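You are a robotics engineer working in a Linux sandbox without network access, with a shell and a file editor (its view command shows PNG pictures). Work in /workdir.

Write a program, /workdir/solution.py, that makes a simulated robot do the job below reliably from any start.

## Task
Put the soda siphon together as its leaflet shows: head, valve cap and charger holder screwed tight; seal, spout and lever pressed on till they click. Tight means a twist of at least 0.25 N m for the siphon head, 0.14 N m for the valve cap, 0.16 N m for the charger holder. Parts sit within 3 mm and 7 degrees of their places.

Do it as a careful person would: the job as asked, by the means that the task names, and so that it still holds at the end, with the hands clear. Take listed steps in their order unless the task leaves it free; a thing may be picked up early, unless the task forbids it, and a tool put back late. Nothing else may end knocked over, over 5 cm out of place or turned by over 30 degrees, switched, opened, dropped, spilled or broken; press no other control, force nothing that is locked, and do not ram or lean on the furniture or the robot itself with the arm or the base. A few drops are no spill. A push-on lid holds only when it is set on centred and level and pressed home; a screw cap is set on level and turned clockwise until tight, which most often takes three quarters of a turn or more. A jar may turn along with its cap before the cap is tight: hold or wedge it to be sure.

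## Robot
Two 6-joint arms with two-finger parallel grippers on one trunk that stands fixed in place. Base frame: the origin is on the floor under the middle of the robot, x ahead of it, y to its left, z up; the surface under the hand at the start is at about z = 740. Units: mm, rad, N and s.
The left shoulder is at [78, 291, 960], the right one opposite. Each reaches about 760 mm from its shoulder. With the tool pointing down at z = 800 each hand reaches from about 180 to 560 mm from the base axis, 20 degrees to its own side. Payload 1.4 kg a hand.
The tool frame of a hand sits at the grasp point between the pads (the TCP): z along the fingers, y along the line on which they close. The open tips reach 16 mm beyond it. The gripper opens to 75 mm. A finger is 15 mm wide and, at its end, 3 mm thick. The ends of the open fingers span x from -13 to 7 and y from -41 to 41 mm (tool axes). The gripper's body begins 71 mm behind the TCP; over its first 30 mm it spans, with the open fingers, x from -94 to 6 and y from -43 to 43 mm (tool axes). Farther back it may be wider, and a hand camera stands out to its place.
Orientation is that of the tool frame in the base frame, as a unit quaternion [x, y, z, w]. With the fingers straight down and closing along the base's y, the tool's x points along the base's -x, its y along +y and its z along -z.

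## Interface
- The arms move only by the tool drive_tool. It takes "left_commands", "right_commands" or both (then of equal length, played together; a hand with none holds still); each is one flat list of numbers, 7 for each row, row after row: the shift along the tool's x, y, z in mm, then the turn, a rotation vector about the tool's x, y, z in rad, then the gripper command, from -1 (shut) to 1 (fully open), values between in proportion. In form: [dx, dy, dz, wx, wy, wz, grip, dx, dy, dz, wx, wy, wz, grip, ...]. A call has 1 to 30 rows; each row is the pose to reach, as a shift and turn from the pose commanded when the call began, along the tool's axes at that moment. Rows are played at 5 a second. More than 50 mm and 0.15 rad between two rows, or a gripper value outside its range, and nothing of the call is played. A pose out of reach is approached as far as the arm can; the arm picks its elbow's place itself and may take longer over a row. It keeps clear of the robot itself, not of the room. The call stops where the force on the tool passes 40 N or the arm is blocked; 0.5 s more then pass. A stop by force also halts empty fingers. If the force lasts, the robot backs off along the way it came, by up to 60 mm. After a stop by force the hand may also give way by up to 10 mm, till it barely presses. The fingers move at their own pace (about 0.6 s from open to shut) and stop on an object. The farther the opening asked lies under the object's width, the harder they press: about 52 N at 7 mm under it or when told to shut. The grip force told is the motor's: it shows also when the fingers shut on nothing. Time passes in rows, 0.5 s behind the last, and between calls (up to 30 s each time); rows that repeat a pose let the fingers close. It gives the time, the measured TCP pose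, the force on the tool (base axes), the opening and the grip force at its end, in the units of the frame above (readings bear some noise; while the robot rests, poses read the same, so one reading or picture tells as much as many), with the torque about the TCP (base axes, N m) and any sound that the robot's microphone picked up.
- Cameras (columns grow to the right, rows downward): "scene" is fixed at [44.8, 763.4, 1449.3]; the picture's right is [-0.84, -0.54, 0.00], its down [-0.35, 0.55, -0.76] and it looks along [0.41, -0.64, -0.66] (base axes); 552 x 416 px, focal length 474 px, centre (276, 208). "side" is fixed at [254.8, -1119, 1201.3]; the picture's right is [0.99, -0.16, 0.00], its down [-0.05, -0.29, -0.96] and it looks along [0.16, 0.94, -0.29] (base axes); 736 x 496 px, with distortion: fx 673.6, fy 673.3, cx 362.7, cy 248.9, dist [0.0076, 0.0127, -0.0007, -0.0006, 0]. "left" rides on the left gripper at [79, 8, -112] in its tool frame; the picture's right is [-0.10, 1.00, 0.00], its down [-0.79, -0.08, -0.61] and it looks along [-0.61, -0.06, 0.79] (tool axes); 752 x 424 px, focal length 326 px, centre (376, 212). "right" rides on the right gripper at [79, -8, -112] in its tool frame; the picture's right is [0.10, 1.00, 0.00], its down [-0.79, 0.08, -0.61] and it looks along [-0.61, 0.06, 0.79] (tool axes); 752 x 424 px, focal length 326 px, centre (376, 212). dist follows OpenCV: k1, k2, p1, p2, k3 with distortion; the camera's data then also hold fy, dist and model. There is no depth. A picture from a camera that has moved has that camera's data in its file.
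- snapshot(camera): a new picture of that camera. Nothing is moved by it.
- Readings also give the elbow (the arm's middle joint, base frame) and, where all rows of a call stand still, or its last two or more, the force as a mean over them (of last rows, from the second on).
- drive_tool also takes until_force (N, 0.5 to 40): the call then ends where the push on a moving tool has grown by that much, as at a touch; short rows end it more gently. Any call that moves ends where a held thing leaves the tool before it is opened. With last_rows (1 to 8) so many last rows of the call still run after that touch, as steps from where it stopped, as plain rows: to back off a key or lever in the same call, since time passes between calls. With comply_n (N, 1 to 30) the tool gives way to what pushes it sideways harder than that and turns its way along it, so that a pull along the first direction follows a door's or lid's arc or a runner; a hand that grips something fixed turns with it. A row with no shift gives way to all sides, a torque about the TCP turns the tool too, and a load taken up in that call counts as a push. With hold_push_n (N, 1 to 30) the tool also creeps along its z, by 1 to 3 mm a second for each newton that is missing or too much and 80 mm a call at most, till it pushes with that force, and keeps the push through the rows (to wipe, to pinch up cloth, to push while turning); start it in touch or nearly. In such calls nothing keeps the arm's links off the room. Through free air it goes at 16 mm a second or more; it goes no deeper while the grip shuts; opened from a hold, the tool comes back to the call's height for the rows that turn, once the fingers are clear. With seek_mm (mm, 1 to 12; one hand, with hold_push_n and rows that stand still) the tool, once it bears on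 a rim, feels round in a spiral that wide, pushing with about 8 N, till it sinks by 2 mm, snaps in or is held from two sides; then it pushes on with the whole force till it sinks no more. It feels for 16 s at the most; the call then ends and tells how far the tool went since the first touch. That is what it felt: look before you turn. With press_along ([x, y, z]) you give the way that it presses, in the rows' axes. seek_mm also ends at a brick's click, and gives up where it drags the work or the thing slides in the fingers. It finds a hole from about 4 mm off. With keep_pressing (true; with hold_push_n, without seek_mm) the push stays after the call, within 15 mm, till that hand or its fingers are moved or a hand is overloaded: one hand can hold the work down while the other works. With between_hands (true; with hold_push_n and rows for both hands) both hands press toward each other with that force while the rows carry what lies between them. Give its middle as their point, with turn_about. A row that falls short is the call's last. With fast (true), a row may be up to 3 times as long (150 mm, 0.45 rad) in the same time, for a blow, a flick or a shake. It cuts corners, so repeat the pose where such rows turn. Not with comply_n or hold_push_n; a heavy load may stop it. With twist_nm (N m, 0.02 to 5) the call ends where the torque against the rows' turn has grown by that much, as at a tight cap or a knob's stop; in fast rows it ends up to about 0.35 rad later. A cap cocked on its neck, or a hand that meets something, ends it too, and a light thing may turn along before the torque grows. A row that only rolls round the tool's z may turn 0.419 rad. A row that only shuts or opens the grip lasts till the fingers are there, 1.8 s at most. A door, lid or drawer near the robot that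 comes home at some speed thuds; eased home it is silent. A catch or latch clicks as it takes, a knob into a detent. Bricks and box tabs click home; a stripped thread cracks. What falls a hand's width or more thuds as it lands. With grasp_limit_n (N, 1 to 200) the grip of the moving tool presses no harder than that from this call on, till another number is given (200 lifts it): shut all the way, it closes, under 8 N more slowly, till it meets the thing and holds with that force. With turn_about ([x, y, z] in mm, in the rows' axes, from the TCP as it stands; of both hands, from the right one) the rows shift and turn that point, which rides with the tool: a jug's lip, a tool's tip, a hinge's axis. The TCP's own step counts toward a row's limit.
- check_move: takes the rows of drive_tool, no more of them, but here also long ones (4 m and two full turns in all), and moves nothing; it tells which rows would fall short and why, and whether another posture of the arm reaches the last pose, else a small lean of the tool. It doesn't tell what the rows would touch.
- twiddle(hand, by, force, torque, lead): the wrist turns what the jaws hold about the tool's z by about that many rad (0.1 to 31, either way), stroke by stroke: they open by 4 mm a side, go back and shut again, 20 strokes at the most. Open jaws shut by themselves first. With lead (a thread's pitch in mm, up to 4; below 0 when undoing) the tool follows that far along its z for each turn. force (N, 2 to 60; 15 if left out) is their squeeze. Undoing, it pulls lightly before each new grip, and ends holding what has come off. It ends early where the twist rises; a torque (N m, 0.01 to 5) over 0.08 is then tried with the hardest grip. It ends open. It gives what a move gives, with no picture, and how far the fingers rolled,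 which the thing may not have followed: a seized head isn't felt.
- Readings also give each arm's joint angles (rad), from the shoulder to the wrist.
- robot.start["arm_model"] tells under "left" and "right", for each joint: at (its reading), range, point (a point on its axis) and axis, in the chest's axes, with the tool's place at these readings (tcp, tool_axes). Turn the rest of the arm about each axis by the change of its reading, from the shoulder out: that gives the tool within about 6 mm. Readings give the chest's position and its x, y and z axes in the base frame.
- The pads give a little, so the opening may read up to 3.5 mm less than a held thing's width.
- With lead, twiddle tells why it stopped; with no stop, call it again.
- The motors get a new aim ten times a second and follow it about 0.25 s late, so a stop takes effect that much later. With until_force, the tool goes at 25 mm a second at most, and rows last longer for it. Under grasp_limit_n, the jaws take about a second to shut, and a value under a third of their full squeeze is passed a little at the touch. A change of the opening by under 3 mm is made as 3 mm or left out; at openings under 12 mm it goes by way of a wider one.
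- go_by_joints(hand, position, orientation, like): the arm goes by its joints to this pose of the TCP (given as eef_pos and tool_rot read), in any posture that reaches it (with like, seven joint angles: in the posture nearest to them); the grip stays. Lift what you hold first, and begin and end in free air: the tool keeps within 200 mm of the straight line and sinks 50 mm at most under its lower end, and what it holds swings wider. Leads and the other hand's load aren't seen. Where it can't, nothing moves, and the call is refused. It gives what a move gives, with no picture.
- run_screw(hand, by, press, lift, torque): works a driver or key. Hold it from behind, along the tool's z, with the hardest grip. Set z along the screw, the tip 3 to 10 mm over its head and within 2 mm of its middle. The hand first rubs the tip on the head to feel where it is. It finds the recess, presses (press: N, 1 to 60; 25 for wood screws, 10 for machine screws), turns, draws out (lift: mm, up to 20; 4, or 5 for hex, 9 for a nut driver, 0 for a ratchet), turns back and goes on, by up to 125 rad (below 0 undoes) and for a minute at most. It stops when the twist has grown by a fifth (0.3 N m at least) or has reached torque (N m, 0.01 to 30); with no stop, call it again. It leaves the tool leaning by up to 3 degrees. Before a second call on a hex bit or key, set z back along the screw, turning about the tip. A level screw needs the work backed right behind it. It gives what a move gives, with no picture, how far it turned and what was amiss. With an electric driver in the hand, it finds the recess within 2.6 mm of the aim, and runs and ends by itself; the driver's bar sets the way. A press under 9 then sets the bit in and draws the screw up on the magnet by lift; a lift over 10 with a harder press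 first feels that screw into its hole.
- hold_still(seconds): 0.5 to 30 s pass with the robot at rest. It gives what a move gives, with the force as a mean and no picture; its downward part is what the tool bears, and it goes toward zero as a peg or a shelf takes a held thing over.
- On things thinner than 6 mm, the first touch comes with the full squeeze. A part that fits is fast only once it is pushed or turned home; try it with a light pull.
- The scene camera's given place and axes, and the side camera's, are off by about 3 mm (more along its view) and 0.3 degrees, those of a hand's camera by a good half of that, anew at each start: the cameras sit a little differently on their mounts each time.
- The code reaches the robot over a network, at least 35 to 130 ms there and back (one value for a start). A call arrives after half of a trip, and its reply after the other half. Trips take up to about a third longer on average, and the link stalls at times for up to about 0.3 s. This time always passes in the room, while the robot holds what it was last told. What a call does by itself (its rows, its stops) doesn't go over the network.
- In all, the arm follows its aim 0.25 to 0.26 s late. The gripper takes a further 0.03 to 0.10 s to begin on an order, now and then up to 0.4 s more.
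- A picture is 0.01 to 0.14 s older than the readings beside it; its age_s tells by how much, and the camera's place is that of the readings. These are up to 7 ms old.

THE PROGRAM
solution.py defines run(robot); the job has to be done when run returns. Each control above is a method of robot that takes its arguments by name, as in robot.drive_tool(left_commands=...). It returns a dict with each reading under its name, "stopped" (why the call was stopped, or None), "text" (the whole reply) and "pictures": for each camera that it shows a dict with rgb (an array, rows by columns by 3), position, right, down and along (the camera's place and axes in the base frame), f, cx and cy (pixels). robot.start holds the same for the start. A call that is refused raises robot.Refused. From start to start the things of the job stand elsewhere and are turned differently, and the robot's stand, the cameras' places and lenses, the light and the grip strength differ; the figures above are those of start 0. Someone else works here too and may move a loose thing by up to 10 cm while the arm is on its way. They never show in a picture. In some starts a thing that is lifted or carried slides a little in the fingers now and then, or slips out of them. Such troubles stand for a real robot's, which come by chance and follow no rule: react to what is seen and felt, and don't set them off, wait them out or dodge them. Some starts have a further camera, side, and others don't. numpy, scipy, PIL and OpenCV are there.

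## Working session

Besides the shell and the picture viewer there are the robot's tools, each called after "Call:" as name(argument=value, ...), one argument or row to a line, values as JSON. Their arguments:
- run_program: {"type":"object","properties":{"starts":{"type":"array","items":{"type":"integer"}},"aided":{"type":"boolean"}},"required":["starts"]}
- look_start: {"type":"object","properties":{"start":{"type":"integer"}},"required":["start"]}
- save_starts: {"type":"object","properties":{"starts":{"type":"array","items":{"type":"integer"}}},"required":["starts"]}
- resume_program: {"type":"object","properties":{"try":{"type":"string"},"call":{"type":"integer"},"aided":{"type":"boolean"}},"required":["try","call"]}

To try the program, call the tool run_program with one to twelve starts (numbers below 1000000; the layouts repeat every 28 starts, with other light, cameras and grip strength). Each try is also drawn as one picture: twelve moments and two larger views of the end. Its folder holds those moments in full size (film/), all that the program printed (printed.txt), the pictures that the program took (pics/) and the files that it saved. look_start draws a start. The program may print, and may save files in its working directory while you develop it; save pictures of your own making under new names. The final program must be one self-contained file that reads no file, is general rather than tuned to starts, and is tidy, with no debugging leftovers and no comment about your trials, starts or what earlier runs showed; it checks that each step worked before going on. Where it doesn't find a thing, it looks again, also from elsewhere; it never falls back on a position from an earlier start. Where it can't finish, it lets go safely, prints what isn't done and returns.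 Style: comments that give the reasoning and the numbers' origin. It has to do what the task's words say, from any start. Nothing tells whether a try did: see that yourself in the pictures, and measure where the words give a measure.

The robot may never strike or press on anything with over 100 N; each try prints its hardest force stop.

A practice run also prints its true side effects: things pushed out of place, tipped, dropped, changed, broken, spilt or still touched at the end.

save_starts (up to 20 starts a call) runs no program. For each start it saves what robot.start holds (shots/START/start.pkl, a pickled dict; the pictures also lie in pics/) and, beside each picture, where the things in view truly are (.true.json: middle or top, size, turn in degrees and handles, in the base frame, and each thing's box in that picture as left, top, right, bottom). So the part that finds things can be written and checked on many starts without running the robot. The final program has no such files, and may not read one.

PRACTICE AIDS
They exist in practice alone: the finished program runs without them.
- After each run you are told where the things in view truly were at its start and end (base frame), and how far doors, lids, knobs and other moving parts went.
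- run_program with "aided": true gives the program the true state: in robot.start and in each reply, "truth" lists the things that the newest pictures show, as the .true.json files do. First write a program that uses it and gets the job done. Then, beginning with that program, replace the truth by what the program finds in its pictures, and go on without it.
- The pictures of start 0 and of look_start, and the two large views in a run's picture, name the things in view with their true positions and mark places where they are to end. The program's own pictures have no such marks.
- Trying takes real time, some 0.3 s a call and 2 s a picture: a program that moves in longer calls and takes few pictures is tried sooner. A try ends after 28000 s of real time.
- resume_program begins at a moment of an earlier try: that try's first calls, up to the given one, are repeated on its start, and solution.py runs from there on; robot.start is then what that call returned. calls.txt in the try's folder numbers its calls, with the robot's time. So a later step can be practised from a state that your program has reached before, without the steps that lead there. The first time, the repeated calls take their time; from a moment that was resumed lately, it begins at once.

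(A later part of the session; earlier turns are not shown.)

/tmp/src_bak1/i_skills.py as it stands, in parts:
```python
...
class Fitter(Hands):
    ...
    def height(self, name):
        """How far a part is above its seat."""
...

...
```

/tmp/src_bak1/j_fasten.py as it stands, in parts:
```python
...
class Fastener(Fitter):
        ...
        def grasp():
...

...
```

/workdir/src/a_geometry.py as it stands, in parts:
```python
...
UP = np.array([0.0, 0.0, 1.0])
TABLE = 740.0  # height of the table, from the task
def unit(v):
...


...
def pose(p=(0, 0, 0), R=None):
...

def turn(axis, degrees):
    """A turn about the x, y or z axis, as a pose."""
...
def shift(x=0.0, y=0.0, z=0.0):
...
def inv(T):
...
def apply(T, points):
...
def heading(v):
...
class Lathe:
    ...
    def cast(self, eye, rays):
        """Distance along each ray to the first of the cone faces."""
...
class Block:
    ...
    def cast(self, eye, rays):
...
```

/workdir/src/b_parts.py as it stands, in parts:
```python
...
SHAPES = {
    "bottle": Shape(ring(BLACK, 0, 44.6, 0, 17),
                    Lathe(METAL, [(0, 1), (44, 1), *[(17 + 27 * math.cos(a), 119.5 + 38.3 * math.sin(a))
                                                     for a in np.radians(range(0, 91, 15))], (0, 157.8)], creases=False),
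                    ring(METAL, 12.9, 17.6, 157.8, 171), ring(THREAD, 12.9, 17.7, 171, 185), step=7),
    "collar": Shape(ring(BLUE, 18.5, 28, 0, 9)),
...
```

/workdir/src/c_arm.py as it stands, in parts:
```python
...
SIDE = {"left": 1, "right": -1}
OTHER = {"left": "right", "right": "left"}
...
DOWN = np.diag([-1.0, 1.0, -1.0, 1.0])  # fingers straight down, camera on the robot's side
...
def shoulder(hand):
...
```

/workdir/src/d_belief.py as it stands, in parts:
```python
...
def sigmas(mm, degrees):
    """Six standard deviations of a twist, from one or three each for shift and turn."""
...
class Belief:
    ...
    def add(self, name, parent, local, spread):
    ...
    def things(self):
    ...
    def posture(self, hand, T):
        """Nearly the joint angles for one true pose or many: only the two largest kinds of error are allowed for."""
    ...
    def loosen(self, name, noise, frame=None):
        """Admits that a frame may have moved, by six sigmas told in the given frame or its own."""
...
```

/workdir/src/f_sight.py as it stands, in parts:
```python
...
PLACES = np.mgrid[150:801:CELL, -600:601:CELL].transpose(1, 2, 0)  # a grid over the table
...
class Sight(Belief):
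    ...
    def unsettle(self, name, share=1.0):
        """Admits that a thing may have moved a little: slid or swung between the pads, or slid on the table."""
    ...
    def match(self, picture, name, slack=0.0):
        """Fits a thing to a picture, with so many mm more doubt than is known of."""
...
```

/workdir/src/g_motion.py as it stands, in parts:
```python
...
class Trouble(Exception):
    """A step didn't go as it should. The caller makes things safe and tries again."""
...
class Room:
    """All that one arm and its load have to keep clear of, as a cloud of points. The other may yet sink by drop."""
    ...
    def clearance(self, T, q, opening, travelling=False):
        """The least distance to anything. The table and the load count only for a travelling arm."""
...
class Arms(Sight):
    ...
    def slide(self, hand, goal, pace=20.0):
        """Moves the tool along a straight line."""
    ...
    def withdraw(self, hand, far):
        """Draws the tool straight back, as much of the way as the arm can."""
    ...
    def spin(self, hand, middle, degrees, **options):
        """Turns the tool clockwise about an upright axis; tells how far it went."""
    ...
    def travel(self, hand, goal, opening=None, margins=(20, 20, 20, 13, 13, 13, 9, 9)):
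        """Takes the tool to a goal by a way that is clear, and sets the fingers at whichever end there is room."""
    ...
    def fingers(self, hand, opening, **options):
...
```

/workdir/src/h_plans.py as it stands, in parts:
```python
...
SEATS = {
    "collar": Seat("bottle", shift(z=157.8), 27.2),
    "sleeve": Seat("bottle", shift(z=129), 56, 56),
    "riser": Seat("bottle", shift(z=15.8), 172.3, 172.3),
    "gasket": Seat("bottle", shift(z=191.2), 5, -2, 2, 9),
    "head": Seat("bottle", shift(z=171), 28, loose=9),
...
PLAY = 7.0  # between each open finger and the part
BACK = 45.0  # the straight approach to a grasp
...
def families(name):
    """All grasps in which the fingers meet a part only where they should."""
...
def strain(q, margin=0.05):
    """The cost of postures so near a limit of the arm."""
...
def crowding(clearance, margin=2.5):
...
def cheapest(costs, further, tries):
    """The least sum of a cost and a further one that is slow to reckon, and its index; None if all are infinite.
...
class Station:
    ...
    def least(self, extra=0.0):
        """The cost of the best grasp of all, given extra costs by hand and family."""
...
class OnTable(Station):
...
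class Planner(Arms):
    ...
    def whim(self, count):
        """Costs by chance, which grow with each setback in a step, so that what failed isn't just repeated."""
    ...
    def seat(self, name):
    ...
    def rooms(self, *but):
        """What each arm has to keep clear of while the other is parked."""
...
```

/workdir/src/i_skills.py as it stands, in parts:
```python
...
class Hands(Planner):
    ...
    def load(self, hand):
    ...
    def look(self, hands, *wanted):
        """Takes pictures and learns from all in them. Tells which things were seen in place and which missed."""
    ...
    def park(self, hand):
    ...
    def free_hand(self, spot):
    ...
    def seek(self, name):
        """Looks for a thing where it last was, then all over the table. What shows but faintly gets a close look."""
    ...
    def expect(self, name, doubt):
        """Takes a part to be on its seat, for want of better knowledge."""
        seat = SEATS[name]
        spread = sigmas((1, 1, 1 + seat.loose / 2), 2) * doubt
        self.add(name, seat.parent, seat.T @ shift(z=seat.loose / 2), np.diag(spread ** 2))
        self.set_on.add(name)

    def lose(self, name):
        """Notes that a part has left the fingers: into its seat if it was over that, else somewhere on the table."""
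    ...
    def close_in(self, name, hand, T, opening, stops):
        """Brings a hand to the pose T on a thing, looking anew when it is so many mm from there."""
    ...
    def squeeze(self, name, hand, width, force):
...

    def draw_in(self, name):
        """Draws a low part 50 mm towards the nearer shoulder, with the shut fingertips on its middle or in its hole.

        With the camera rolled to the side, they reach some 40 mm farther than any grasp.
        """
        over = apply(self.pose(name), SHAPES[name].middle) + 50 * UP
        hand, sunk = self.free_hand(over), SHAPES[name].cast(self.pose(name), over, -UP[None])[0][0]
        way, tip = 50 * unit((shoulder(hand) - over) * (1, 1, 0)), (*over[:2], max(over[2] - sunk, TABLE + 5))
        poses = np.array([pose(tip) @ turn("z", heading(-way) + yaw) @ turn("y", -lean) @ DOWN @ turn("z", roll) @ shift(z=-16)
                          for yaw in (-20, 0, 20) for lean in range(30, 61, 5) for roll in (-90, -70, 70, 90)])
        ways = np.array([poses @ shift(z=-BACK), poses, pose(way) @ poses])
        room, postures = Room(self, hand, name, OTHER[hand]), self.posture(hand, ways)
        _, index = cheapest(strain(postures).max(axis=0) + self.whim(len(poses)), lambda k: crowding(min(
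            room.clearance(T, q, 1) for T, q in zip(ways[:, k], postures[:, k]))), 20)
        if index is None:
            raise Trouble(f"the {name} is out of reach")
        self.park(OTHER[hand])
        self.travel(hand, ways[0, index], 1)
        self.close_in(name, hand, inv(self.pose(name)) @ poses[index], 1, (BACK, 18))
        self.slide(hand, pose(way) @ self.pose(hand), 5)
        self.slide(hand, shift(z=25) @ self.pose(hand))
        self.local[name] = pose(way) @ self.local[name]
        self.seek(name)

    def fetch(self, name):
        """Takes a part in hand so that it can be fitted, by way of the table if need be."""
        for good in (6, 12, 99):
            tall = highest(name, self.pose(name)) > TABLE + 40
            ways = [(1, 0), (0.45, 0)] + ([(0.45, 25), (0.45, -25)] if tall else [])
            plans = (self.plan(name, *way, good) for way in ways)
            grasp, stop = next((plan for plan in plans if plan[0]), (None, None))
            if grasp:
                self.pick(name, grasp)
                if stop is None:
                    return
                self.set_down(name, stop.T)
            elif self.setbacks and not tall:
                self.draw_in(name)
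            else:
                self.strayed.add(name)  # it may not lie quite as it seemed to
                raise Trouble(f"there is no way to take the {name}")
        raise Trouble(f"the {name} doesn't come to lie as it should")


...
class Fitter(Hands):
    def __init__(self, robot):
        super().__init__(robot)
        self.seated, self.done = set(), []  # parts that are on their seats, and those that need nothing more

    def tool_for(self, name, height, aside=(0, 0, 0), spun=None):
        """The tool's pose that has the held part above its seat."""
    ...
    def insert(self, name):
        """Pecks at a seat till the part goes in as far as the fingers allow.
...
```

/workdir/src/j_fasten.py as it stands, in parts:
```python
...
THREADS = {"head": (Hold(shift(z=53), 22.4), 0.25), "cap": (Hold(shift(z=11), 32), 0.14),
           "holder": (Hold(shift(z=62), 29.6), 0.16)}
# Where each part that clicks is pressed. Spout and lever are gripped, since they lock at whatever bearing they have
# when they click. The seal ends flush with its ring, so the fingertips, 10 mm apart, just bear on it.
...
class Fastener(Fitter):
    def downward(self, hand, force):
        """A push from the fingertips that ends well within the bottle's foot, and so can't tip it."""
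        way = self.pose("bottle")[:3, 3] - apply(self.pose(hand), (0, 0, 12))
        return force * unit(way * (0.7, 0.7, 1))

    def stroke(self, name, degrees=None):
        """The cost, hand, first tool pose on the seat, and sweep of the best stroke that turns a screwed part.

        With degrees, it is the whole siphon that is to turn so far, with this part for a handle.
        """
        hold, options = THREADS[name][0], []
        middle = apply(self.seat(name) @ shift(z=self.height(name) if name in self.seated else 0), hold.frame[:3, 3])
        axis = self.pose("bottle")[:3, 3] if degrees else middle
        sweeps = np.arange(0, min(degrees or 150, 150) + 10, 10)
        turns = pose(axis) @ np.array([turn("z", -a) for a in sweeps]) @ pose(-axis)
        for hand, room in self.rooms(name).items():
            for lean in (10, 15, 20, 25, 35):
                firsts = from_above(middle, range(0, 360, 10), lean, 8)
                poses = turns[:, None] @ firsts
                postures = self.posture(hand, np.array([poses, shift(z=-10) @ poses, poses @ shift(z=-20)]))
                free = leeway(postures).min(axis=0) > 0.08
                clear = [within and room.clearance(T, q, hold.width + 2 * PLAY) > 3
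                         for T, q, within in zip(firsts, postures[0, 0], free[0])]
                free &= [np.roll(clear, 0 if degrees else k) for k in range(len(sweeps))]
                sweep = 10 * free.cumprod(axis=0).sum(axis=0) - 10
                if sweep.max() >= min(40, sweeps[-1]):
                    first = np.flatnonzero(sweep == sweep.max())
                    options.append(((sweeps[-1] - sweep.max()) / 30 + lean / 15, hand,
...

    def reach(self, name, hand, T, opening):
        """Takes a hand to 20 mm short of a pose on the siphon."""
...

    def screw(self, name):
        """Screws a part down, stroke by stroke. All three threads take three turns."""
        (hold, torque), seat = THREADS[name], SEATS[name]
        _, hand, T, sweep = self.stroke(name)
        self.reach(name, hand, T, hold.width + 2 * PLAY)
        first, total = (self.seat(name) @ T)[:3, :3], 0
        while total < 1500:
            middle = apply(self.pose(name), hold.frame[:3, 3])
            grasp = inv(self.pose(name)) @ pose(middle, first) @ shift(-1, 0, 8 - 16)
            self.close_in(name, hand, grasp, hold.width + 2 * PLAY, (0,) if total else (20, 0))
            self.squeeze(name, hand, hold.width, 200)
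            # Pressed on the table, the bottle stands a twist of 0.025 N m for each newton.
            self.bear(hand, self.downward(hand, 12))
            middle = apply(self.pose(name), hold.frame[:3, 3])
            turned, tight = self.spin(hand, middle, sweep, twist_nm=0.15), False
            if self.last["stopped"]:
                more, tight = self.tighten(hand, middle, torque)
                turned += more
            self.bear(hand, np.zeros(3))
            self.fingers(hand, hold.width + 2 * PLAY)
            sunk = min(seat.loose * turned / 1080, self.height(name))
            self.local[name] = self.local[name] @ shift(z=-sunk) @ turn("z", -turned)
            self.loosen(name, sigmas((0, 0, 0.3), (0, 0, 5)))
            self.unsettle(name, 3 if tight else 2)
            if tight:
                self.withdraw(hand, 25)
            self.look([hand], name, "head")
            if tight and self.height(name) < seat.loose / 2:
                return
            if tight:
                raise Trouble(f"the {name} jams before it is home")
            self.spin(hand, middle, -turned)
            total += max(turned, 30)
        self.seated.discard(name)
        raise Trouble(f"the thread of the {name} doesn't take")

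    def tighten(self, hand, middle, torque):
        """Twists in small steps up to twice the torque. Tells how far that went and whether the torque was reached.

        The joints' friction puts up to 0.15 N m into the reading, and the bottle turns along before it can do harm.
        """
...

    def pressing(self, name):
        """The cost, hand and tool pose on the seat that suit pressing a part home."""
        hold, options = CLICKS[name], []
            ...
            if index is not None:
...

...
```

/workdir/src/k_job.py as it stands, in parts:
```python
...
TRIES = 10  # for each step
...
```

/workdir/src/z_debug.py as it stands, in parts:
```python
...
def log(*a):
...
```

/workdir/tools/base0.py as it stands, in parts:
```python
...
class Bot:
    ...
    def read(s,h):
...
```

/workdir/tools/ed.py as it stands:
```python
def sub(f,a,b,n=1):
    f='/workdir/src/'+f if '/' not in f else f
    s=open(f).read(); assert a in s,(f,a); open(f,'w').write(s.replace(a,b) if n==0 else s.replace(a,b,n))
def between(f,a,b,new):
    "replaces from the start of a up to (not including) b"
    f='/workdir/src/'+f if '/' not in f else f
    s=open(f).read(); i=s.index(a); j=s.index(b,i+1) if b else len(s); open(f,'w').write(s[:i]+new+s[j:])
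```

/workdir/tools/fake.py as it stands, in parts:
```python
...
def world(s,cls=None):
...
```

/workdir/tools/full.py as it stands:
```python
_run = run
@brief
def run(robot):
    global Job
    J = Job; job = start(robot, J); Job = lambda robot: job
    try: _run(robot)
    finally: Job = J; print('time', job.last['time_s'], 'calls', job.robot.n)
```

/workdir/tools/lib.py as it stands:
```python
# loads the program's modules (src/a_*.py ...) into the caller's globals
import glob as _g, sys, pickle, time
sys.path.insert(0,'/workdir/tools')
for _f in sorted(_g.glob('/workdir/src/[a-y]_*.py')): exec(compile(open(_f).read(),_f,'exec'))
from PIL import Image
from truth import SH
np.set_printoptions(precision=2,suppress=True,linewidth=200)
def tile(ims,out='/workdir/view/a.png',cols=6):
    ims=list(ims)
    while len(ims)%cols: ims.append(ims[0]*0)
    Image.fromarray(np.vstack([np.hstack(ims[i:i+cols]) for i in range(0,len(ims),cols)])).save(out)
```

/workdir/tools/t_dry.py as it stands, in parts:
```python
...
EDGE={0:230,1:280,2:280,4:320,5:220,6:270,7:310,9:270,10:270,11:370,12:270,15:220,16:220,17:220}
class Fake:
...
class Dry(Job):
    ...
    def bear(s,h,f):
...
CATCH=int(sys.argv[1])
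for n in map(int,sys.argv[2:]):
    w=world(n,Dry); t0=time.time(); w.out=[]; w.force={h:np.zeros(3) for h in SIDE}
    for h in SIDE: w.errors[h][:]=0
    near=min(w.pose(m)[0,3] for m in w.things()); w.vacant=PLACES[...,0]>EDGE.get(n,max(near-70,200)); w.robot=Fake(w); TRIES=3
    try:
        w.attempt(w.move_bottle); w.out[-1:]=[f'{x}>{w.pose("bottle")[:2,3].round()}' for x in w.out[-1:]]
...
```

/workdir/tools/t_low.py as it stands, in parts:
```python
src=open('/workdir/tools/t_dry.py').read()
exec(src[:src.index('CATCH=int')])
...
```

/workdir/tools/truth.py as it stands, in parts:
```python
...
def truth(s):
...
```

```bash
cd /workdir; export OPENBLAS_NUM_THREADS=1; sed -i "3s/.*/print('belief',self.pose('block')[:3,3],heading(self.pose('block')[:3,0]))/" /tmp/t1.py; python /tmp/t1.py; python - <<'E'
exec(open('/workdir/tools/fake.py').read())
for s in range(28):
    t=truth(s); print(s,[k for k in t if 'block' in k or 'leaf' in k], end=' | ')
E
cat tools/truth.py
```

```text
belief [577.05  86.53 740.  ] 89.67997824998108
0 0 0
    (0, 60, -90) [0.5  0.27 0.42 0.52] [-3.3, 1.8, 0.1, -3.5]
    (-10, 60, -90) [0.43 0.15 0.35 0.47] [0.6, 0.5, 0.7, -3.7]
    (10, 55, -90) [0.39 0.26 0.4  0.4 ] [3.2, 14.0, -1.2, -4.0]
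0 12 1
    (10, 50, -90) [0.38 0.14 0.23 0.28] [14.0, 14.0, 9.9, 3.1]
    (-20, 55, 70) [0.43 0.19 0.27 0.32] [13.8, 9.3, 4.6, 0.6]
    (20, 50, -90) [0.23 0.14 0.22 0.2 ] [10.4, 14.0, 6.7, -1.3]
-25 0 0
    (-10, 60, -90) [0.43 0.15 0.33 0.44] [0.6, 0.5, 1.2, -0.8]
    (0, 60, -90) [0.5  0.27 0.4  0.5 ] [-3.3, 1.8, 0.5, -3.5]
    (20, 55, -90) [0.25 0.26 0.27 0.29] [0.0, 14.0, -0.5, -3.8]
-25 12 6
    (10, 50, -90) [0.38 0.14 0.2  0.23] [14.0, 14.0, 14.0, 9.2]
    (20, 50, -90) [0.23 0.14 0.22 0.24] [10.4, 14.0, 10.2, 7.5]
    (-10, 55, 70) [0.44 0.19 0.25 0.28] [9.4, 13.3, 10.4, 6.3]
25 0 0
    (-10, 60, -90) [0.43 0.15 0.34 0.46] [0.6, 0.5, 1.0, -3.5]
    (0, 60, -70) [0.47 0.23 0.39 0.49] [-3.1, -4.1, -3.6, -4.2]
    (10, 50, -90) [0.38 0.14 0.34 0.36] [14.0, 14.0, 0.3, -4.3]
25 12 0
    (10, 50, -90) [0.38 0.14 0.21 0.24] [14.0, 14.0, 8.6, 1.2]
    (-20, 55, 70) [0.43 0.19 0.26 0.29] [13.8, 9.3, 4.8, -0.5]
    (0, 55, -90) [0.45 0.2  0.28 0.32] [4.3, 12.2, 6.6, -1.5]
-45 0 2
    (0, 55, -90) [0.45 0.2  0.32 0.41] [4.3, 12.2, 10.3, 5.5]
    (10, 50, -90) [0.38 0.14 0.3  0.39] [14.0, 14.0, 13.8, 2.9]
    (-10, 60, -90) [0.43 0.15 0.29 0.37] [0.6, 0.5, 0.4, 0.3]
-45 12 8
    (10, 50, -90) [0.38 0.14 0.14 0.07] [14.0, 14.0, 14.0, 14.0]
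    (20, 50, -90) [0.23 0.14 0.16 0.14] [10.4, 14.0, 14.0, 14.0]
    (-10, 55, 70) [0.44 0.19 0.21 0.2 ] [9.4, 13.3, 14.0, 14.0]
45 0 0
    (20, 50, -90) [0.23 0.14 0.22 0.2 ] [10.4, 14.0, -2.4, -3.3]
    (10, 55, -70) [0.44 0.19 0.33 0.42] [2.9, -3.6, -2.9, -3.5]
    (0, 55, 70) [0.41 0.1  0.28 0.37] [4.6, 14.0, -2.0, -4.0]
45 12 1
    (10, 50, -90) [0.38 0.14 0.16 0.13] [14.0, 14.0, 11.0, 5.7]
    (-20, 55, 70) [0.43 0.19 0.21 0.2 ] [13.8, 9.3, 5.9, 1.7]
    (20, 50, -90) [0.23 0.14 0.16 0.13] [10.4, 14.0, 7.6, 0.9]
0 ['draining block'] | 1 [] | 2 [] | 3 ['draining block'] | 4 ['draining block'] | 5 ['draining block'] | 6 ['draining block'] | 7 ['draining block'] | 8 [] | 9 [] | 10 [] | 11 [] | 12 ['draining block'] | 13 [] | 14 ['draining block'] | 15 ['draining block'] | 16 ['draining block'] | 17 ['draining block'] | 18 [] | 19 ['draining block'] | 20 ['draining block'] | 21 [] | 22 ['draining block'] | 23 ['draining block'] | 24 [] | 25 ['draining block'] | 26 [] | 27 [] | import json,glob,numpy as np
def truth(s):
    T={}
    for f in glob.glob(f'/workdir/shots/{s}/pics/*.true.json'):
        for t in json.load(open(f))['things']: T[t['name']]=t
    return T
SH={'bottle':'siphon bottle','collar':'neck collar','sleeve':'level sleeve','riser':'riser tube','gasket':'neck gasket','head':'siphon head','piston':'valve piston','spring':'valve spring','cap':'valve cap','spout':'siphon spout','seal':'inlet seal','charger':'gas charger','holder':'charger holder','lever':'siphon lever'}
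```

```bash
cd /workdir; export OPENBLAS_NUM_THREADS=1; python - <<'E'
exec(open('tools/ed.py').read())
between('i_skills.py','    def draw_in(self, name):','    def fetch(self, name):','''    def draw_in(self, name):
        """Draws a low part to where it can be taken, with the shut fingertips on its middle or in its hole.

        With the camera rolled to the side, they reach some 40 mm farther than any grasp. They steepen on the way,
        so that the palm passes over what stands nearer.
        """
        start, over = self.pose(name), apply(self.pose(name), SHAPES[name].middle) + 50 * UP
        hand, sunk = self.free_hand(over), SHAPES[name].cast(start, over, -UP[None])[0][0]
        tip = pose((*over[:2], max(over[2] - sunk, TABLE + 5))) @ turn("z", heading(over - shoulder(hand)))
        tools = np.array([[tip @ turn("z", yaw) @ turn("y", steeper - lean) @ DOWN @ turn("z", roll) @ shift(z=-16)
                           for yaw in range(-20, 21, 10) for lean in range(30, 61, 5) for roll in (-90, -70, 70, 90)]
                          for steeper in (0, 6, 12)])
        room, options = Room(self, hand, name, OTHER[hand]), []
        for far, veer in itertools.product((40, 70), range(-60, 61, 20)):
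            shifts = np.array([pose(-far * share * (tip @ turn("z", veer))[:3, 0]) for share in (0, 0.5, 1)])
            ways = np.array([tools[0] @ shift(z=-BACK), *shifts[:, None] @ tools])
            postures = self.posture(hand, ways)
            cost, index = cheapest(strain(postures).max(axis=0) + self.whim(ways.shape[1]), lambda k: crowding(min(
                room.clearance(T, q, 1) for T, q in zip(ways[:, k], postures[:, k]))), 20)
            if index is not None and min(room.tree.query(apply(T @ start, SHAPES[name].skin))[0].min() for T in shifts[1:]) > 5:
                taking = OnTable(self, self.rooms(name), name, shifts[-1] @ start, families(name)).least()
                options.append((cost + min(taking, 15 + abs(veer) / 20), shifts[-1], ways[:, index]))
        if not options:
            raise Trouble(f"the {name} is out of reach")
        _, drawn, (near, first, _, last) = min(options, key=lambda option: option[0])
        self.park(OTHER[hand])
        self.travel(hand, near, 1)
        self.close_in(name, hand, inv(start) @ first, 1, (BACK, 18))
        self.slide(hand, last @ inv(first) @ self.pose(hand), 5)
        self.slide(hand, shift(z=25) @ self.pose(hand))
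        self.local[name] = drawn @ self.local[name]
        self.seek(name)

''')
s=open('tools/t_dry.py').read()
s=s.replace('''for n in map(int,sys.argv[2:]):
    w=world(n,Dry); t0=time.time(); w.out=[]; w.force={h:np.zeros(3) for h in SIDE}
    for h in SIDE: w.errors[h][:]=0
    near=min(w.pose(m)[0,3] for m in w.things()); w.vacant=PLACES[...,0]>EDGE.get(n,max(near-70,200)); w.robot=Fake(w); TRIES=3
''','''import glob
for n in sys.argv[2:]:
    if n.isdigit():
        n=int(n); w=world(n,Dry)
        for h in SIDE: w.errors[h][:]=0
        near=min(w.pose(m)[0,3] for m in w.things()); w.vacant=PLACES[...,0]>EDGE.get(n,max(near-70,200))
    else:
        w=load(n+'/'+sorted(glob.glob(f'/workdir/runs/{n}/cp_*_move_bottle_.pkl'),key=len)[0].split('cp_')[1][:-4],Dry); w.__dict__.setdefault('wound',{})
    t0=time.time(); w.out=[]; w.force={h:np.zeros(3) for h in SIDE}; w.robot=Fake(w); TRIES=4
''')
open('tools/t_dry.py','w').write(s)
E
cat tools/lib.py; python tools/build.py tools/full.py; python tools/t_dry.py 0 049_start2941
```

```text
# loads the program's modules (src/a_*.py ...) into the caller's globals
import glob as _g, sys, pickle, time
sys.path.insert(0,'/workdir/tools')
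for _f in sorted(_g.glob('/workdir/src/[a-y]_*.py')): exec(compile(open(_f).read(),_f,'exec'))
from PIL import Image
from truth import SH
np.set_printoptions(precision=2,suppress=True,linewidth=200)
def tile(ims,out='/workdir/view/a.png',cols=6):
    ims=list(ims)
    while len(ims)%cols: ims.append(ims[0]*0)
    Image.fromarray(np.vstack([np.hstack(ims[i:i+cols]) for i in range(0,len(ims),cols)])).save(out)
Setback: there is no way to take the collar.
   route right ['press', 'watch', 'view', 'view'] [-0.49 -0.04  1.66  1.27  1.59  0.07] [ 1.13 -0.5   2.49 -0.06  2.09  1.42] clear 50.0 21.1 out 276.0 211.0 [ 301.07 -430.37 1026.66] [ 256.99    9.43 1057.46]
049_start2941 bot r1.7/40 | low [24,20,23,40,70,79,65,55,55,38,21,20,20]>[340. -50.] | DRAW | col l7.1/50 | sle r2.5/20 | ris r4.9/80 | gas l3.1/20 | hea r2.7/20 | pis r2.6/20 | spr r4.0/40 | cap r2.4/20 | spo r2.6/110 | spo l4.7/90 | sea r4.1/30 | cha l1.0/30 | hol r1.8/110 | hol r1.5/90 | lev r3.8/90 cpu 152 robot 1471 calls 981
```

```bash
cd /workdir; for p in head cap holder; do echo $p; python tools/tight.py $p 048 049 | cut -c1-220; done
```

```text
head
2940  | ....... r23/24  [2 19 53 58 67 F23]T  yaw 2 
2942  | ....... r7/26  [0 9 35 57 54 45 43 34 30 F25]T  yaw 0 
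2943  | ....... r8/26  [-9 9 12 2 6 -3 10 15 26 F24]f  r3/26  [-4 18 39 49 72 F24]T  yaw 1 
2944  | ....... r8/26  [-2 5 24 34 39 49 56 42 61 F26]T  yaw -5 
2945  | ........ r7/22  [-2 20 23 21 26 27 34 38 54 F24]T  yaw -32 
2947  | ....... r11/26  [-6 17 26 34 40 45 58 62 F28]T  yaw -3 
2948  | ....... r15/26  [-3 16 43 52 61 F22]T  yaw 2 
2949  | ....... r10/26  [-1 21 31 55 64 F24]T  yaw -2 
2950  | ....... r24/24  [7 26 36 38 49 63 F24]T  yaw -3 
2954  | ....... r18/24  [-12 13 26 28 30 31 40 37 40 F22]f  r2/24  [2 24 11 25 19 17 2 2 26 F24]f  r2/24  [-7 14 23 17 12 1 9 29 42 F26]T  yaw 10 
2955  | ....... r20/24  [2 24 49 55 66 F23]T  yaw -3 
2956  | ....... r10/26  [-9 21 41 56 66 F25]T  yaw -1 
2963  | ....... r14/26  [3 26 42 36 37 32 28 25 20 F25]T  yaw -5 
2964  | ....... r10/26  [-2 21 49 56 61 F25]T  yaw 3 
2965  | ....... r8/26  [9 38 48 55 70 F23]T  yaw -2 
2966  | ........ r9/22  [-7 6 9 14 16 22 28 52 49 F24]T  yaw 2 
2967  | ....... r10/26  [11 24 24 32 34 40 51 61 F27]T  yaw -34 
2971  | ....... r6/26  [4 24 43 51 64 F23]T  yaw 0 
cap
2940  | ....... r21/24  [-11 9 17 17 28 20 26 22 21 F20]f  r3/24  [-7 12 33 48 F21]T  yaw 1 
2942  | ....... r8/26  [-6 24 21 28 26 25 24 24 33 F22]T  yaw -3 
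2943  | ....... r4/26  [-2 12 23 20 16 14 12 -7 17 F22]f  r3/26  [-3 13 16 29 39 F21]T  yaw -3 
2944  | ....... r20/24  [11 30 28 27 26 34 29 27 27 F20]T  yaw -3 
2945  | ....... r17/24  [0 13 20 20 21 23 23 24 28 F22]f  r2/24  [-9 13 33 27 16 7 4 5 -14 F21]T  yaw 0 
2947  | ....... r9/26  [-2 17 25 21 23 27 23 43 F20]T  yaw -3 
2948  | ....... r10/26  [-5 23 28 22 21 26 28 25 26 F22]f  r2/26  [-4 28 30 55 F19]T  yaw -5 
2949  | ....... r7/26  [-3 8 8 4 -6 -9 14 24 17 F22]f  r3/26  [-15 12 22 19 31 30 52 F18]T  yaw -1 
2950  | ....... r18/24  [-6 22 18 21 23 26 23 21 24 F19]f  r2/24  [-1 30 52 F20]T  yaw -6 
2954  | ........ r8/22  [-10 13 24 20 20 23 22 26 26 F21]f  r2/22  [-8 18 36 46 F19]T  yaw -6 
2955  | ........ r7/22  [-11 28 25 33 25 26 35 39 F23]T  yaw -3 
2956  | ....... r4/26  [-11 5 13 9 -2 -2 15 19 22 F20]f  r3/26  [-2 19 24 23 26 34 50 F22]T  yaw -5 
2963  | ....... r21/24  [-3 11 31 18 28 24 30 27 23 F22]T  yaw -1 
2964  | ....... r19/24  [-2 14 17 19 22 23 31 22 25 F22]T  yaw -3 
2965  | ....... r5/26  [-7 19 19 22 19 24 28 25 42 F22]T  yaw -3 
2966  | ........ r6/22  [-1 20 15 22 25 31 30 31 35 F22]T  yaw -3 
2967  | ....... r5/26  [-6 19 26 23 22 22 28 27 28 F21]f  r2/26  [-10 18 27 37 37 35 25 19 12 F22]T  yaw -5 
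2971  | ....... r4/26  [-9 11 10 7 2 17 17 25 20 F20]f  r3/26  [5 28 38 58 F22]T  yaw -6 
holder
2940  | .......... r14/17  [-5 20 20 24 27 28 27 28 40 F22]T  yaw -6 
2942  | ......... r15/19  [2 19 23 31 26 30 32 35 32 F22]T  yaw -1 
2944  | ........... r3/17  [3 23 33 33 35 33 35 32 57 F23]T  yaw -14 
2947  | ........ r19/21  [3 21 23 27 31 29 28 32 26 F22]T  yaw -2 
2948  | ......... r14/19  [-6 25 25 28 28 27 32 32 33 F19]T  yaw -1 
2949  | ......... r14/19  [-8 25 24 24 25 30 31 39 27 F19]T  yaw -3 
2950  | ........... r16/16  [-19 12 29 21 25 31 24 28 26 F19]f  r2/16  [3 31 31 33 32 26 22 19 22 F21]T  yaw -19 
2954  | ........ r19/21  [-7 19 22 27 30 38 28 26 34 F20]T  yaw 8 
2955  | ......... r13/21  [-8 16 8 7 14 6 8 9 9 F16]f  !! screw the bottle isn't wher  | . !! screw the bottle isn't wher 
2956  | ......... r16/19  [-6 20 28 25 30 30 30 30 34 F20]T  yaw -4 
2963  | ......... r15/19  [0 16 28 29 30 24 31 31 34 F19]T  yaw -3 
2964  | ......... r3/21  [-2 14 23 31 26 32 30 31 21 F21]T  yaw -6 
2965  | ........ r20/21  [-16 25 23 24 38 31 31 29 31 F20]T  yaw -2 
2966  | ........ r21/21  [-7 14 16 20 23 29 26 15 29 F20]f  r2/21  [-1 27 37 33 27 32 24 24 19 F22]T  yaw -19 
2967  | .......... r13/17  [-15 23 26 28 23 27 28 33 26 F22]T  yaw -9 
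```

```bash
cd /workdir; export OPENBLAS_NUM_THREADS=1; python - <<'E'
exec(open('tools/ed.py').read())
sub('j_fasten.py','''# Where each part that clicks''','''FREE = 1040  # degrees for which each thread runs freely; it then gets stiff, and stops after three turns
# Where each part that clicks''')
between('j_fasten.py','    def downward(self','    def stroke(self','''    def downward(self, hand, force, share=0.7):
        """A push from the fingertips that ends so near the middle of the bottle's foot that it can't tip it."""
        way = self.pose("bottle")[:3, 3] - apply(self.pose(hand), (0, 0, 12))
        return force * unit(way * (share, share, 1))

''')
between('j_fasten.py','    def screw(self, name):','    def pressing(self','''    def screw(self, name):
        """Screws a part down: in long strokes while it runs freely, then in small steps up to its stop.

        A long stroke against the stop could turn the siphon along unfelt, and drag it over. The joints' friction
        mostly puts 0.1 N m into the reading, at times 0.25. So the part is tight at 0.33 N m over its due, or,
        if the siphon turns along before that, once three grips have come to 0.15 N m over it.
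        """
        (hold, torque), seat, firm = THREADS[name], SEATS[name], 0
        _, hand, T, sweep = self.stroke(name)
        self.reach(name, hand, T, hold.width + 2 * PLAY)
        first = (self.seat(name) @ T)[:3, :3]
        for grips in range(FREE // sweep + 12):
            middle = apply(self.pose(name), hold.frame[:3, 3])
            grasp = inv(self.pose(name)) @ pose(middle, first) @ shift(-1, 0, 8 - 16)
            self.close_in(name, hand, grasp, hold.width + 2 * PLAY, (0,) if grips else (20, 0))
            self.squeeze(name, hand, hold.width, 200)
            middle, free, turned, most = apply(self.pose(name), hold.frame[:3, 3]), FREE - self.wound[name], 0, 0
            if free > 10:
                self.bear(hand, self.downward(hand, 12))
                turned = self.spin(hand, middle, min(sweep, free), twist_nm=0.15)
            if free <= 10 or self.last["stopped"]:
                more, most = self.tighten(hand, middle, torque + 0.33, min(sweep + 15 - turned, 30))
                self.loosen("bottle", sigmas((1, 1, 0), (0, 0, more / 6)), pose(middle))
                turned += more
            self.bear(hand, np.zeros(3))
            self.fingers(hand, hold.width + 2 * PLAY)
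            self.wound[name] += turned
            sunk = min(seat.loose * turned / 1080, self.height(name))
            self.local[name] = self.local[name] @ shift(z=-sunk) @ turn("z", -turned)
            self.loosen(name, sigmas((0, 0, 0.3), (0, 0, 5)))
            self.unsettle(name, 2)
            firm += most > torque + 0.15
            if tight := most > torque + 0.33 or firm == 3:
                self.withdraw(hand, 25)
            self.look([hand], name, "head")
            if tight and self.height(name) < seat.loose / 2:
                return
            if tight:
                raise Trouble(f"the {name} jams before it is home")
            self.spin(hand, middle, -turned)
        if self.height(name) > seat.loose / 2:
            self.seated.discard(name)
        raise Trouble(f"the {name} doesn't get tight")

    def tighten(self, hand, middle, torque, degrees):
        """Twists in small steps up to a torque, unless the siphon drags the hand aside. Tells the turn and the torque.

        Pressed flat on the table, the bottle stands 0.025 N m for each newton, and gives way before a thread would.
        """
        self.bear(hand, self.downward(hand, 22, 1))
        held, turned, most = apply(inv(self.pose(hand)), middle), 0, 0
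        for _ in range(int(degrees / 2)):
            turned += self.spin(hand, middle, 2)
            most = max(most, self.last[hand + "_ft_torque"][2])
            if most > torque or self.last["stopped"] or math.dist(apply(self.pose(hand), held)[:2], middle[:2]) > 4:
                break
        return turned + self.spin(hand, middle, -2), most

''')
sub('i_skills.py','''        self.seated, self.done = set(), []  # parts that are on their seats, and those that need nothing more
''','''        self.seated, self.done = set(), []  # parts that are on their seats, and those that need nothing more
        self.wound = {}  # by how many degrees each has been screwed since it was set on
''')
sub('i_skills.py','''        self.set_on.add(name)
        self.withdraw(hand, 35)''','''        self.set_on.add(name)
        self.wound[name] = 0
        self.withdraw(hand, 35)''')
E
grep -n "tighten" runs/049_start2964/log.txt | head; awk '/>> tighten/{p=1} p{print} /<< tighten/{p=0}' runs/049_start2964/log.txt | sed -E 's/ +/ /g' | cut -c1-200 | tail -14;  awk '/>> tighten/{p=1} p{print} /<< tighten/{p=0}' runs/049_start2955/log.txt | sed -E 's/ +/ /g' | cut -c1-200 | tail -14
```

```text
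571:>> tighten left 0.25
578:<< tighten (4.192990201915419, True) False
856:>> tighten left 0.14
867:<< tighten (13.946802082858465, True) False
1409:>> tighten left 0.16
1420:<< tighten (14.249145649656688, True) False
 #743 1276.2 drive l n1 [ 0.06 0.05 -0.01 -0.01 -0. -0.03 -1. ] -> [341.0, 59.2, 981.0] F [-1.2, 2.3, 19.2] M [-0.23, 0.03, -0.06] w 29.0 50.5 
<< tighten (13.946802082858465, True) False
>> tighten left 0.16
 #1209 2115.1 drive l n7 [21.63 3.46 5.98 -0.02 0.1 0.02 -1. ] -> [360.5, 108.0, 1020.2] F [-0.3, 1.4, 21.7] M [0.14, -0.1, -0.02] w 29.0 51.3 
 #1210 2115.9 drive l n1 [ 0.17 0.81 0.1 0.01 0. 0.03 -1. ] -> [360.5, 107.9, 1019.8] F [-1.0, 1.4, 21.1] M [0.21, -0.03, 0.14] w 29.0 51.4 
 #1211 2116.7 drive l n1 [ 0.18 0.81 0.1 0.01 0. 0.03 -1. ] -> [360.5, 108.2, 1020.2] F [-0.6, 0.5, 21.7] M [0.23, -0.01, 0.23] w 29.0 50.7 
 #1212 2117.6 drive l n1 [ 0.18 0.8 0.1 0.01 0. 0.03 -1. ] -> [361.6, 108.6, 1020.4] F [-1.6, 0.8, 20.2] M [0.24, -0.15, 0.31] w 29.0 51.1 
 #1213 2118.6 drive l n1 [ 0.19 0.74 0.09 0.01 0. 0.03 -1. ] -> [361.5, 108.9, 1020.1] F [-1.1, -0.5, 20.9] M [0.25, -0.08, 0.26] w 29.0 51.1 
 #1214 2119.4 drive l n1 [ 0.19 0.73 0.09 0.01 0. 0.03 -1. ] -> [361.2, 108.6, 1019.8] F [-0.5, 0.4, 22.1] M [0.28, 0.03, 0.32] w 29.0 51.2 
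 #1215 2120.2 drive l n1 [ 0.21 0.72 0.08 0.01 0. 0.03 -1. ] -> [361.5, 108.7, 1019.7] F [0.2, -0.8, 21.4] M [0.24, 0.01, 0.3] w 29.0 51.1 
 #1216 2121.1 drive l n1 [ 0.22 0.7 0.08 0.01 0. 0.03 -1. ] -> [362.0, 109.1, 1020.1] F [-1.5, -0.8, 22.4] M [0.25, -0.05, 0.31] w 29.0 51.1 
 #1217 2121.9 drive l n1 [ 0.21 0.66 0.07 0.01 0. 0.03 -1. ] -> [362.6, 109.5, 1020.4] F [-0.8, 0.3, 21.1] M [0.31, -0.09, 0.21] w 29.0 51.1 
 #1218 2122.7 drive l n1 [-0.23 -0.62 -0.07 -0.01 -0. -0.03 -1. ] -> [362.3, 107.8, 1020.6] F [-1.6, 2.5, 19.5] M [0.1, -0.29, -0.12] w 29.0 50.9 
<< tighten (14.249145649656688, True) False
 #1234 2069.0 drive l n1 [-0.09 -0.08 -0.03 -0.01 -0. -0.03 -1. ] -> [396.8, 174.8, 977.4] F [0.9, -0.1, 21.1] M [0.0, 0.02, 0.14] w 30.8 56.1 
<< tighten (10.773216094111984, True) False
>> tighten left 0.16
 #1743 2994.0 drive l n7 [23.29 -3.02 6.13 0.01 0.1 -0.01 -1. ] -> [373.8, 193.5, 1014.2] F [0.1, 0.7, 17.9] M [-0.04, 0.32, -0.08] w 29.0 55.4 
 #1744 2994.9 drive l n1 [-0. -0.25 -0.05 0.02 0. 0.03 -1. ] -> [375.1, 193.2, 1014.0] F [0.8, -0.3, 15.9] M [-0.05, 0.1, 0.16] w 29.0 56.4 
 #1745 2995.7 drive l n1 [-0.02 -0.25 -0.05 0.02 0. 0.03 -1. ] -> [375.1, 192.5, 1014.1] F [0.4, 0.8, 16.0] M [-0.03, 0.19, 0.08] w 29.0 56.0 
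 #1746 2996.6 drive l n1 [-0.04 -0.26 -0.08 0.02 0. 0.03 -1. ] -> [375.4, 191.8, 1013.9] F [2.7, 0.8, 16.4] M [-0.06, 0.15, 0.07] w 29.0 56.0 
 #1747 2997.5 drive l n1 [-0.06 -0.26 -0.09 0.02 0. 0.03 -1. ] -> [376.3, 190.0, 1014.2] F [3.3, -1.6, 15.1] M [-0.07, 0.03, 0.14] w 29.0 55.6 
 #1748 2998.4 drive l n1 [-0.07 -0.31 -0.11 0.02 0. 0.03 -1. ] -> [376.0, 189.8, 1014.2] F [0.2, -0.5, 13.2] M [-0.09, 0.01, 0.06] w 29.0 55.9 
 #1749 2999.2 drive l n1 [-0.07 -0.29 -0.09 0.02 0. 0.03 -1. ] -> [376.0, 189.5, 1014.1] F [2.7, -1.4, 14.2] M [-0.08, 0.07, 0.08] w 29.0 55.8 
 #1750 3000.1 drive l n1 [-0.15 -0.31 -0.11 0.02 0. 0.03 -1. ] -> [376.8, 188.5, 1014.3] F [-0.1, -0.9, 12.0] M [-0.12, -0.08, 0.09] w 29.0 56.3 
 #1751 3000.9 drive l n1 [-0.17 -0.32 -0.1 0.02 0. 0.03 -1. ] -> [376.4, 187.5, 1014.2] F [-0.5, -1.1, 11.0] M [-0.19, -0.11, 0.09] w 29.0 56.0 
 #1752 3001.7 drive l n1 [ 0.17 0.34 0.1 -0.02 -0. -0.03 -1. ] -> [376.7, 188.0, 1014.1] F [0.9, 0.0, 12.2] M [-0.14, -0.05, -0.02] w 29.0 55.8 
<< tighten (14.31521839488536, False) False
```

```bash
cd /workdir; export OPENBLAS_NUM_THREADS=1; cat > tools/settles.py <<'E'
# the steps that settle made before each squeeze
import re,sys,glob,numpy as np
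seqs=[]
for f in sorted(sum([glob.glob(f'/workdir/runs/{r}*/log.txt') for r in sys.argv[1:]],[])):
    L=open(f).read().split('\n'); ctx=''
    for i,l in enumerate(L):
        if l.startswith('>> ') and l.split()[1] in('pick','screw','press','turn_siphon'): ctx=l[3:]
        if 'grasp_limit_n' in l:
            s=[]; j=i-1
            while (m:=re.match(r'\s+#(\d+) \S+ drive \w n(\d+) \[(.*?)\]',L[j])):
                v=np.array(m.group(3).split(),float)
                if np.abs(v[3:6]).max()>0: break
                s.insert(0,np.linalg.norm(v[:3])); j-=1
            miss=[np.interp(x,(0,.5,2.7,27),(0,1,3,30)) for x in s]
            seqs.append((f.split('/')[-2],l.split()[0],ctx,np.round(miss,1)))
print(len(seqs))
first=np.array([s[3][0] if len(s[3]) else 0 for s in seqs]); print('first',np.percentile(first,(50,90,99,100)))
for s in seqs:
    if len(s[3])>1 and s[3][1:].max()>2.3: print(*s)
E
python tools/settles.py 047 048 049
```

```text
1192
first [ 1.3 20.2 23.6 24.8]
047_start2924 #403 screw head [1.7 2.2 1.2 2.5 2.2 1. ]
047_start2924 #1208 screw holder [1.3 2.7 1.9]
047_start2924 #1257 screw holder [1.8 2.1 1.2 1.2 2.7 2.2]
047_start2924 #1281 screw holder [3.7 3.  2.8 2. ]
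047_start2926 #72 pick bottle [1.2 0.8 1.2 1.2 2.7]
047_start2927 #54 pick bottle [2.1 2.5 1.2]
047_start2928 #311 pick gasket [19.9  2.6]
047_start2929 #151 pick sleeve [1.  1.1 1.3 1.1 5.  5.2]
047_start2933 #46 pick bottle [21.2  2.6  2.3  1.5]
047_start2933 #836 turn_siphon 240 [22.2  2.7  0.9  0.9  1.   1.6  1.5]
047_start2934 #548 pick piston [22.   1.4  2.8  1.5  1.1  1.   2.9]
048_start2940 #280 pick gasket [19.8  2.9  1.2  1.1  1.1  1.   1.1]
048_start2940 #326 pick head [1.1 2.4 1.5 1.4 0.9 0.8]
048_start2940 #632 pick cap [21.1  2.9  2.4  1.3  1.5  1.5  1.5]
048_start2942 #122 pick sleeve [20.4  1.4  1.2  3.2]
048_start2943 #165 pick sleeve [24.8  2.5  1.   1.2  1.1]
048_start2943 #789 pick piston [1.1 0.9 4.5 1.7 1.7 2.5]
048_start2943 #1354 pick charger [1.8 1.8 3.1 1.2 0.9 1.7]
048_start2944 #1066 pick head [1.9 1.1 1.1 3.7 2.2 4.1]
048_start2944 #1316 pick piston [1.2 1.3 1.8 1.  2.2 3. ]
048_start2944 #2265 screw holder [2.9 3.1 2.3 1.2 1.3 2.5]
048_start2944 #2302 screw holder [4.1 2.5 2.  1.1]
048_start2945 #562 pick head [3.7 3.4 5.6]
048_start2945 #730 pick piston [1.6 1.6 1.6 3.3 1.7]
048_start2947 #919 pick seal [1.1 0.8 3.9 3.  4.2 4.1]
048_start2948 #79 pick collar [22.1  3.8  3.3  3.   2.3  2.1  1.8]
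048_start2949 #241 pick sleeve [3.5 2.7]
048_start2949 #1468 screw holder [2.9 2.  2.5 1.6]
049_start2941 #44 pick bottle [4.1 5.4]
049_start2954 #1081 pick seal [21.3  1.8  3.4  1.8]
049_start2955 #54 pick bottle [1.4 3.1 1.9]
049_start2955 #130 pick sleeve [3.6 3.3 1.6 3.3]
049_start2963 #831 pick spring [21.4  1.2  1.2  1.3  1.3  1.   3.3]
049_start2963 #1230 pick charger [1.2 4.1 3.1 2.2]
049_start2964 #151 pick sleeve [1.4 1.1 1.8 1.3 3.1 2. ]
049_start2966 #1017 pick charger [2.6 2.6 3.6 2.1 2.3]
049_start2967 #118 pick sleeve [4.2 6.6 6.4 5.6 3.7 4.2]
049_start2967 #1044 pick charger [2.9 1.  1.  0.9 1.1 3.7]
049_start2971 #49 pick bottle [1.1 2.4 4.5 4.7 4.6 4.8]
049_start2971 #841 pick seal [21.3  3.4  2.8  4.6  4.1  3.2  1.7]
```

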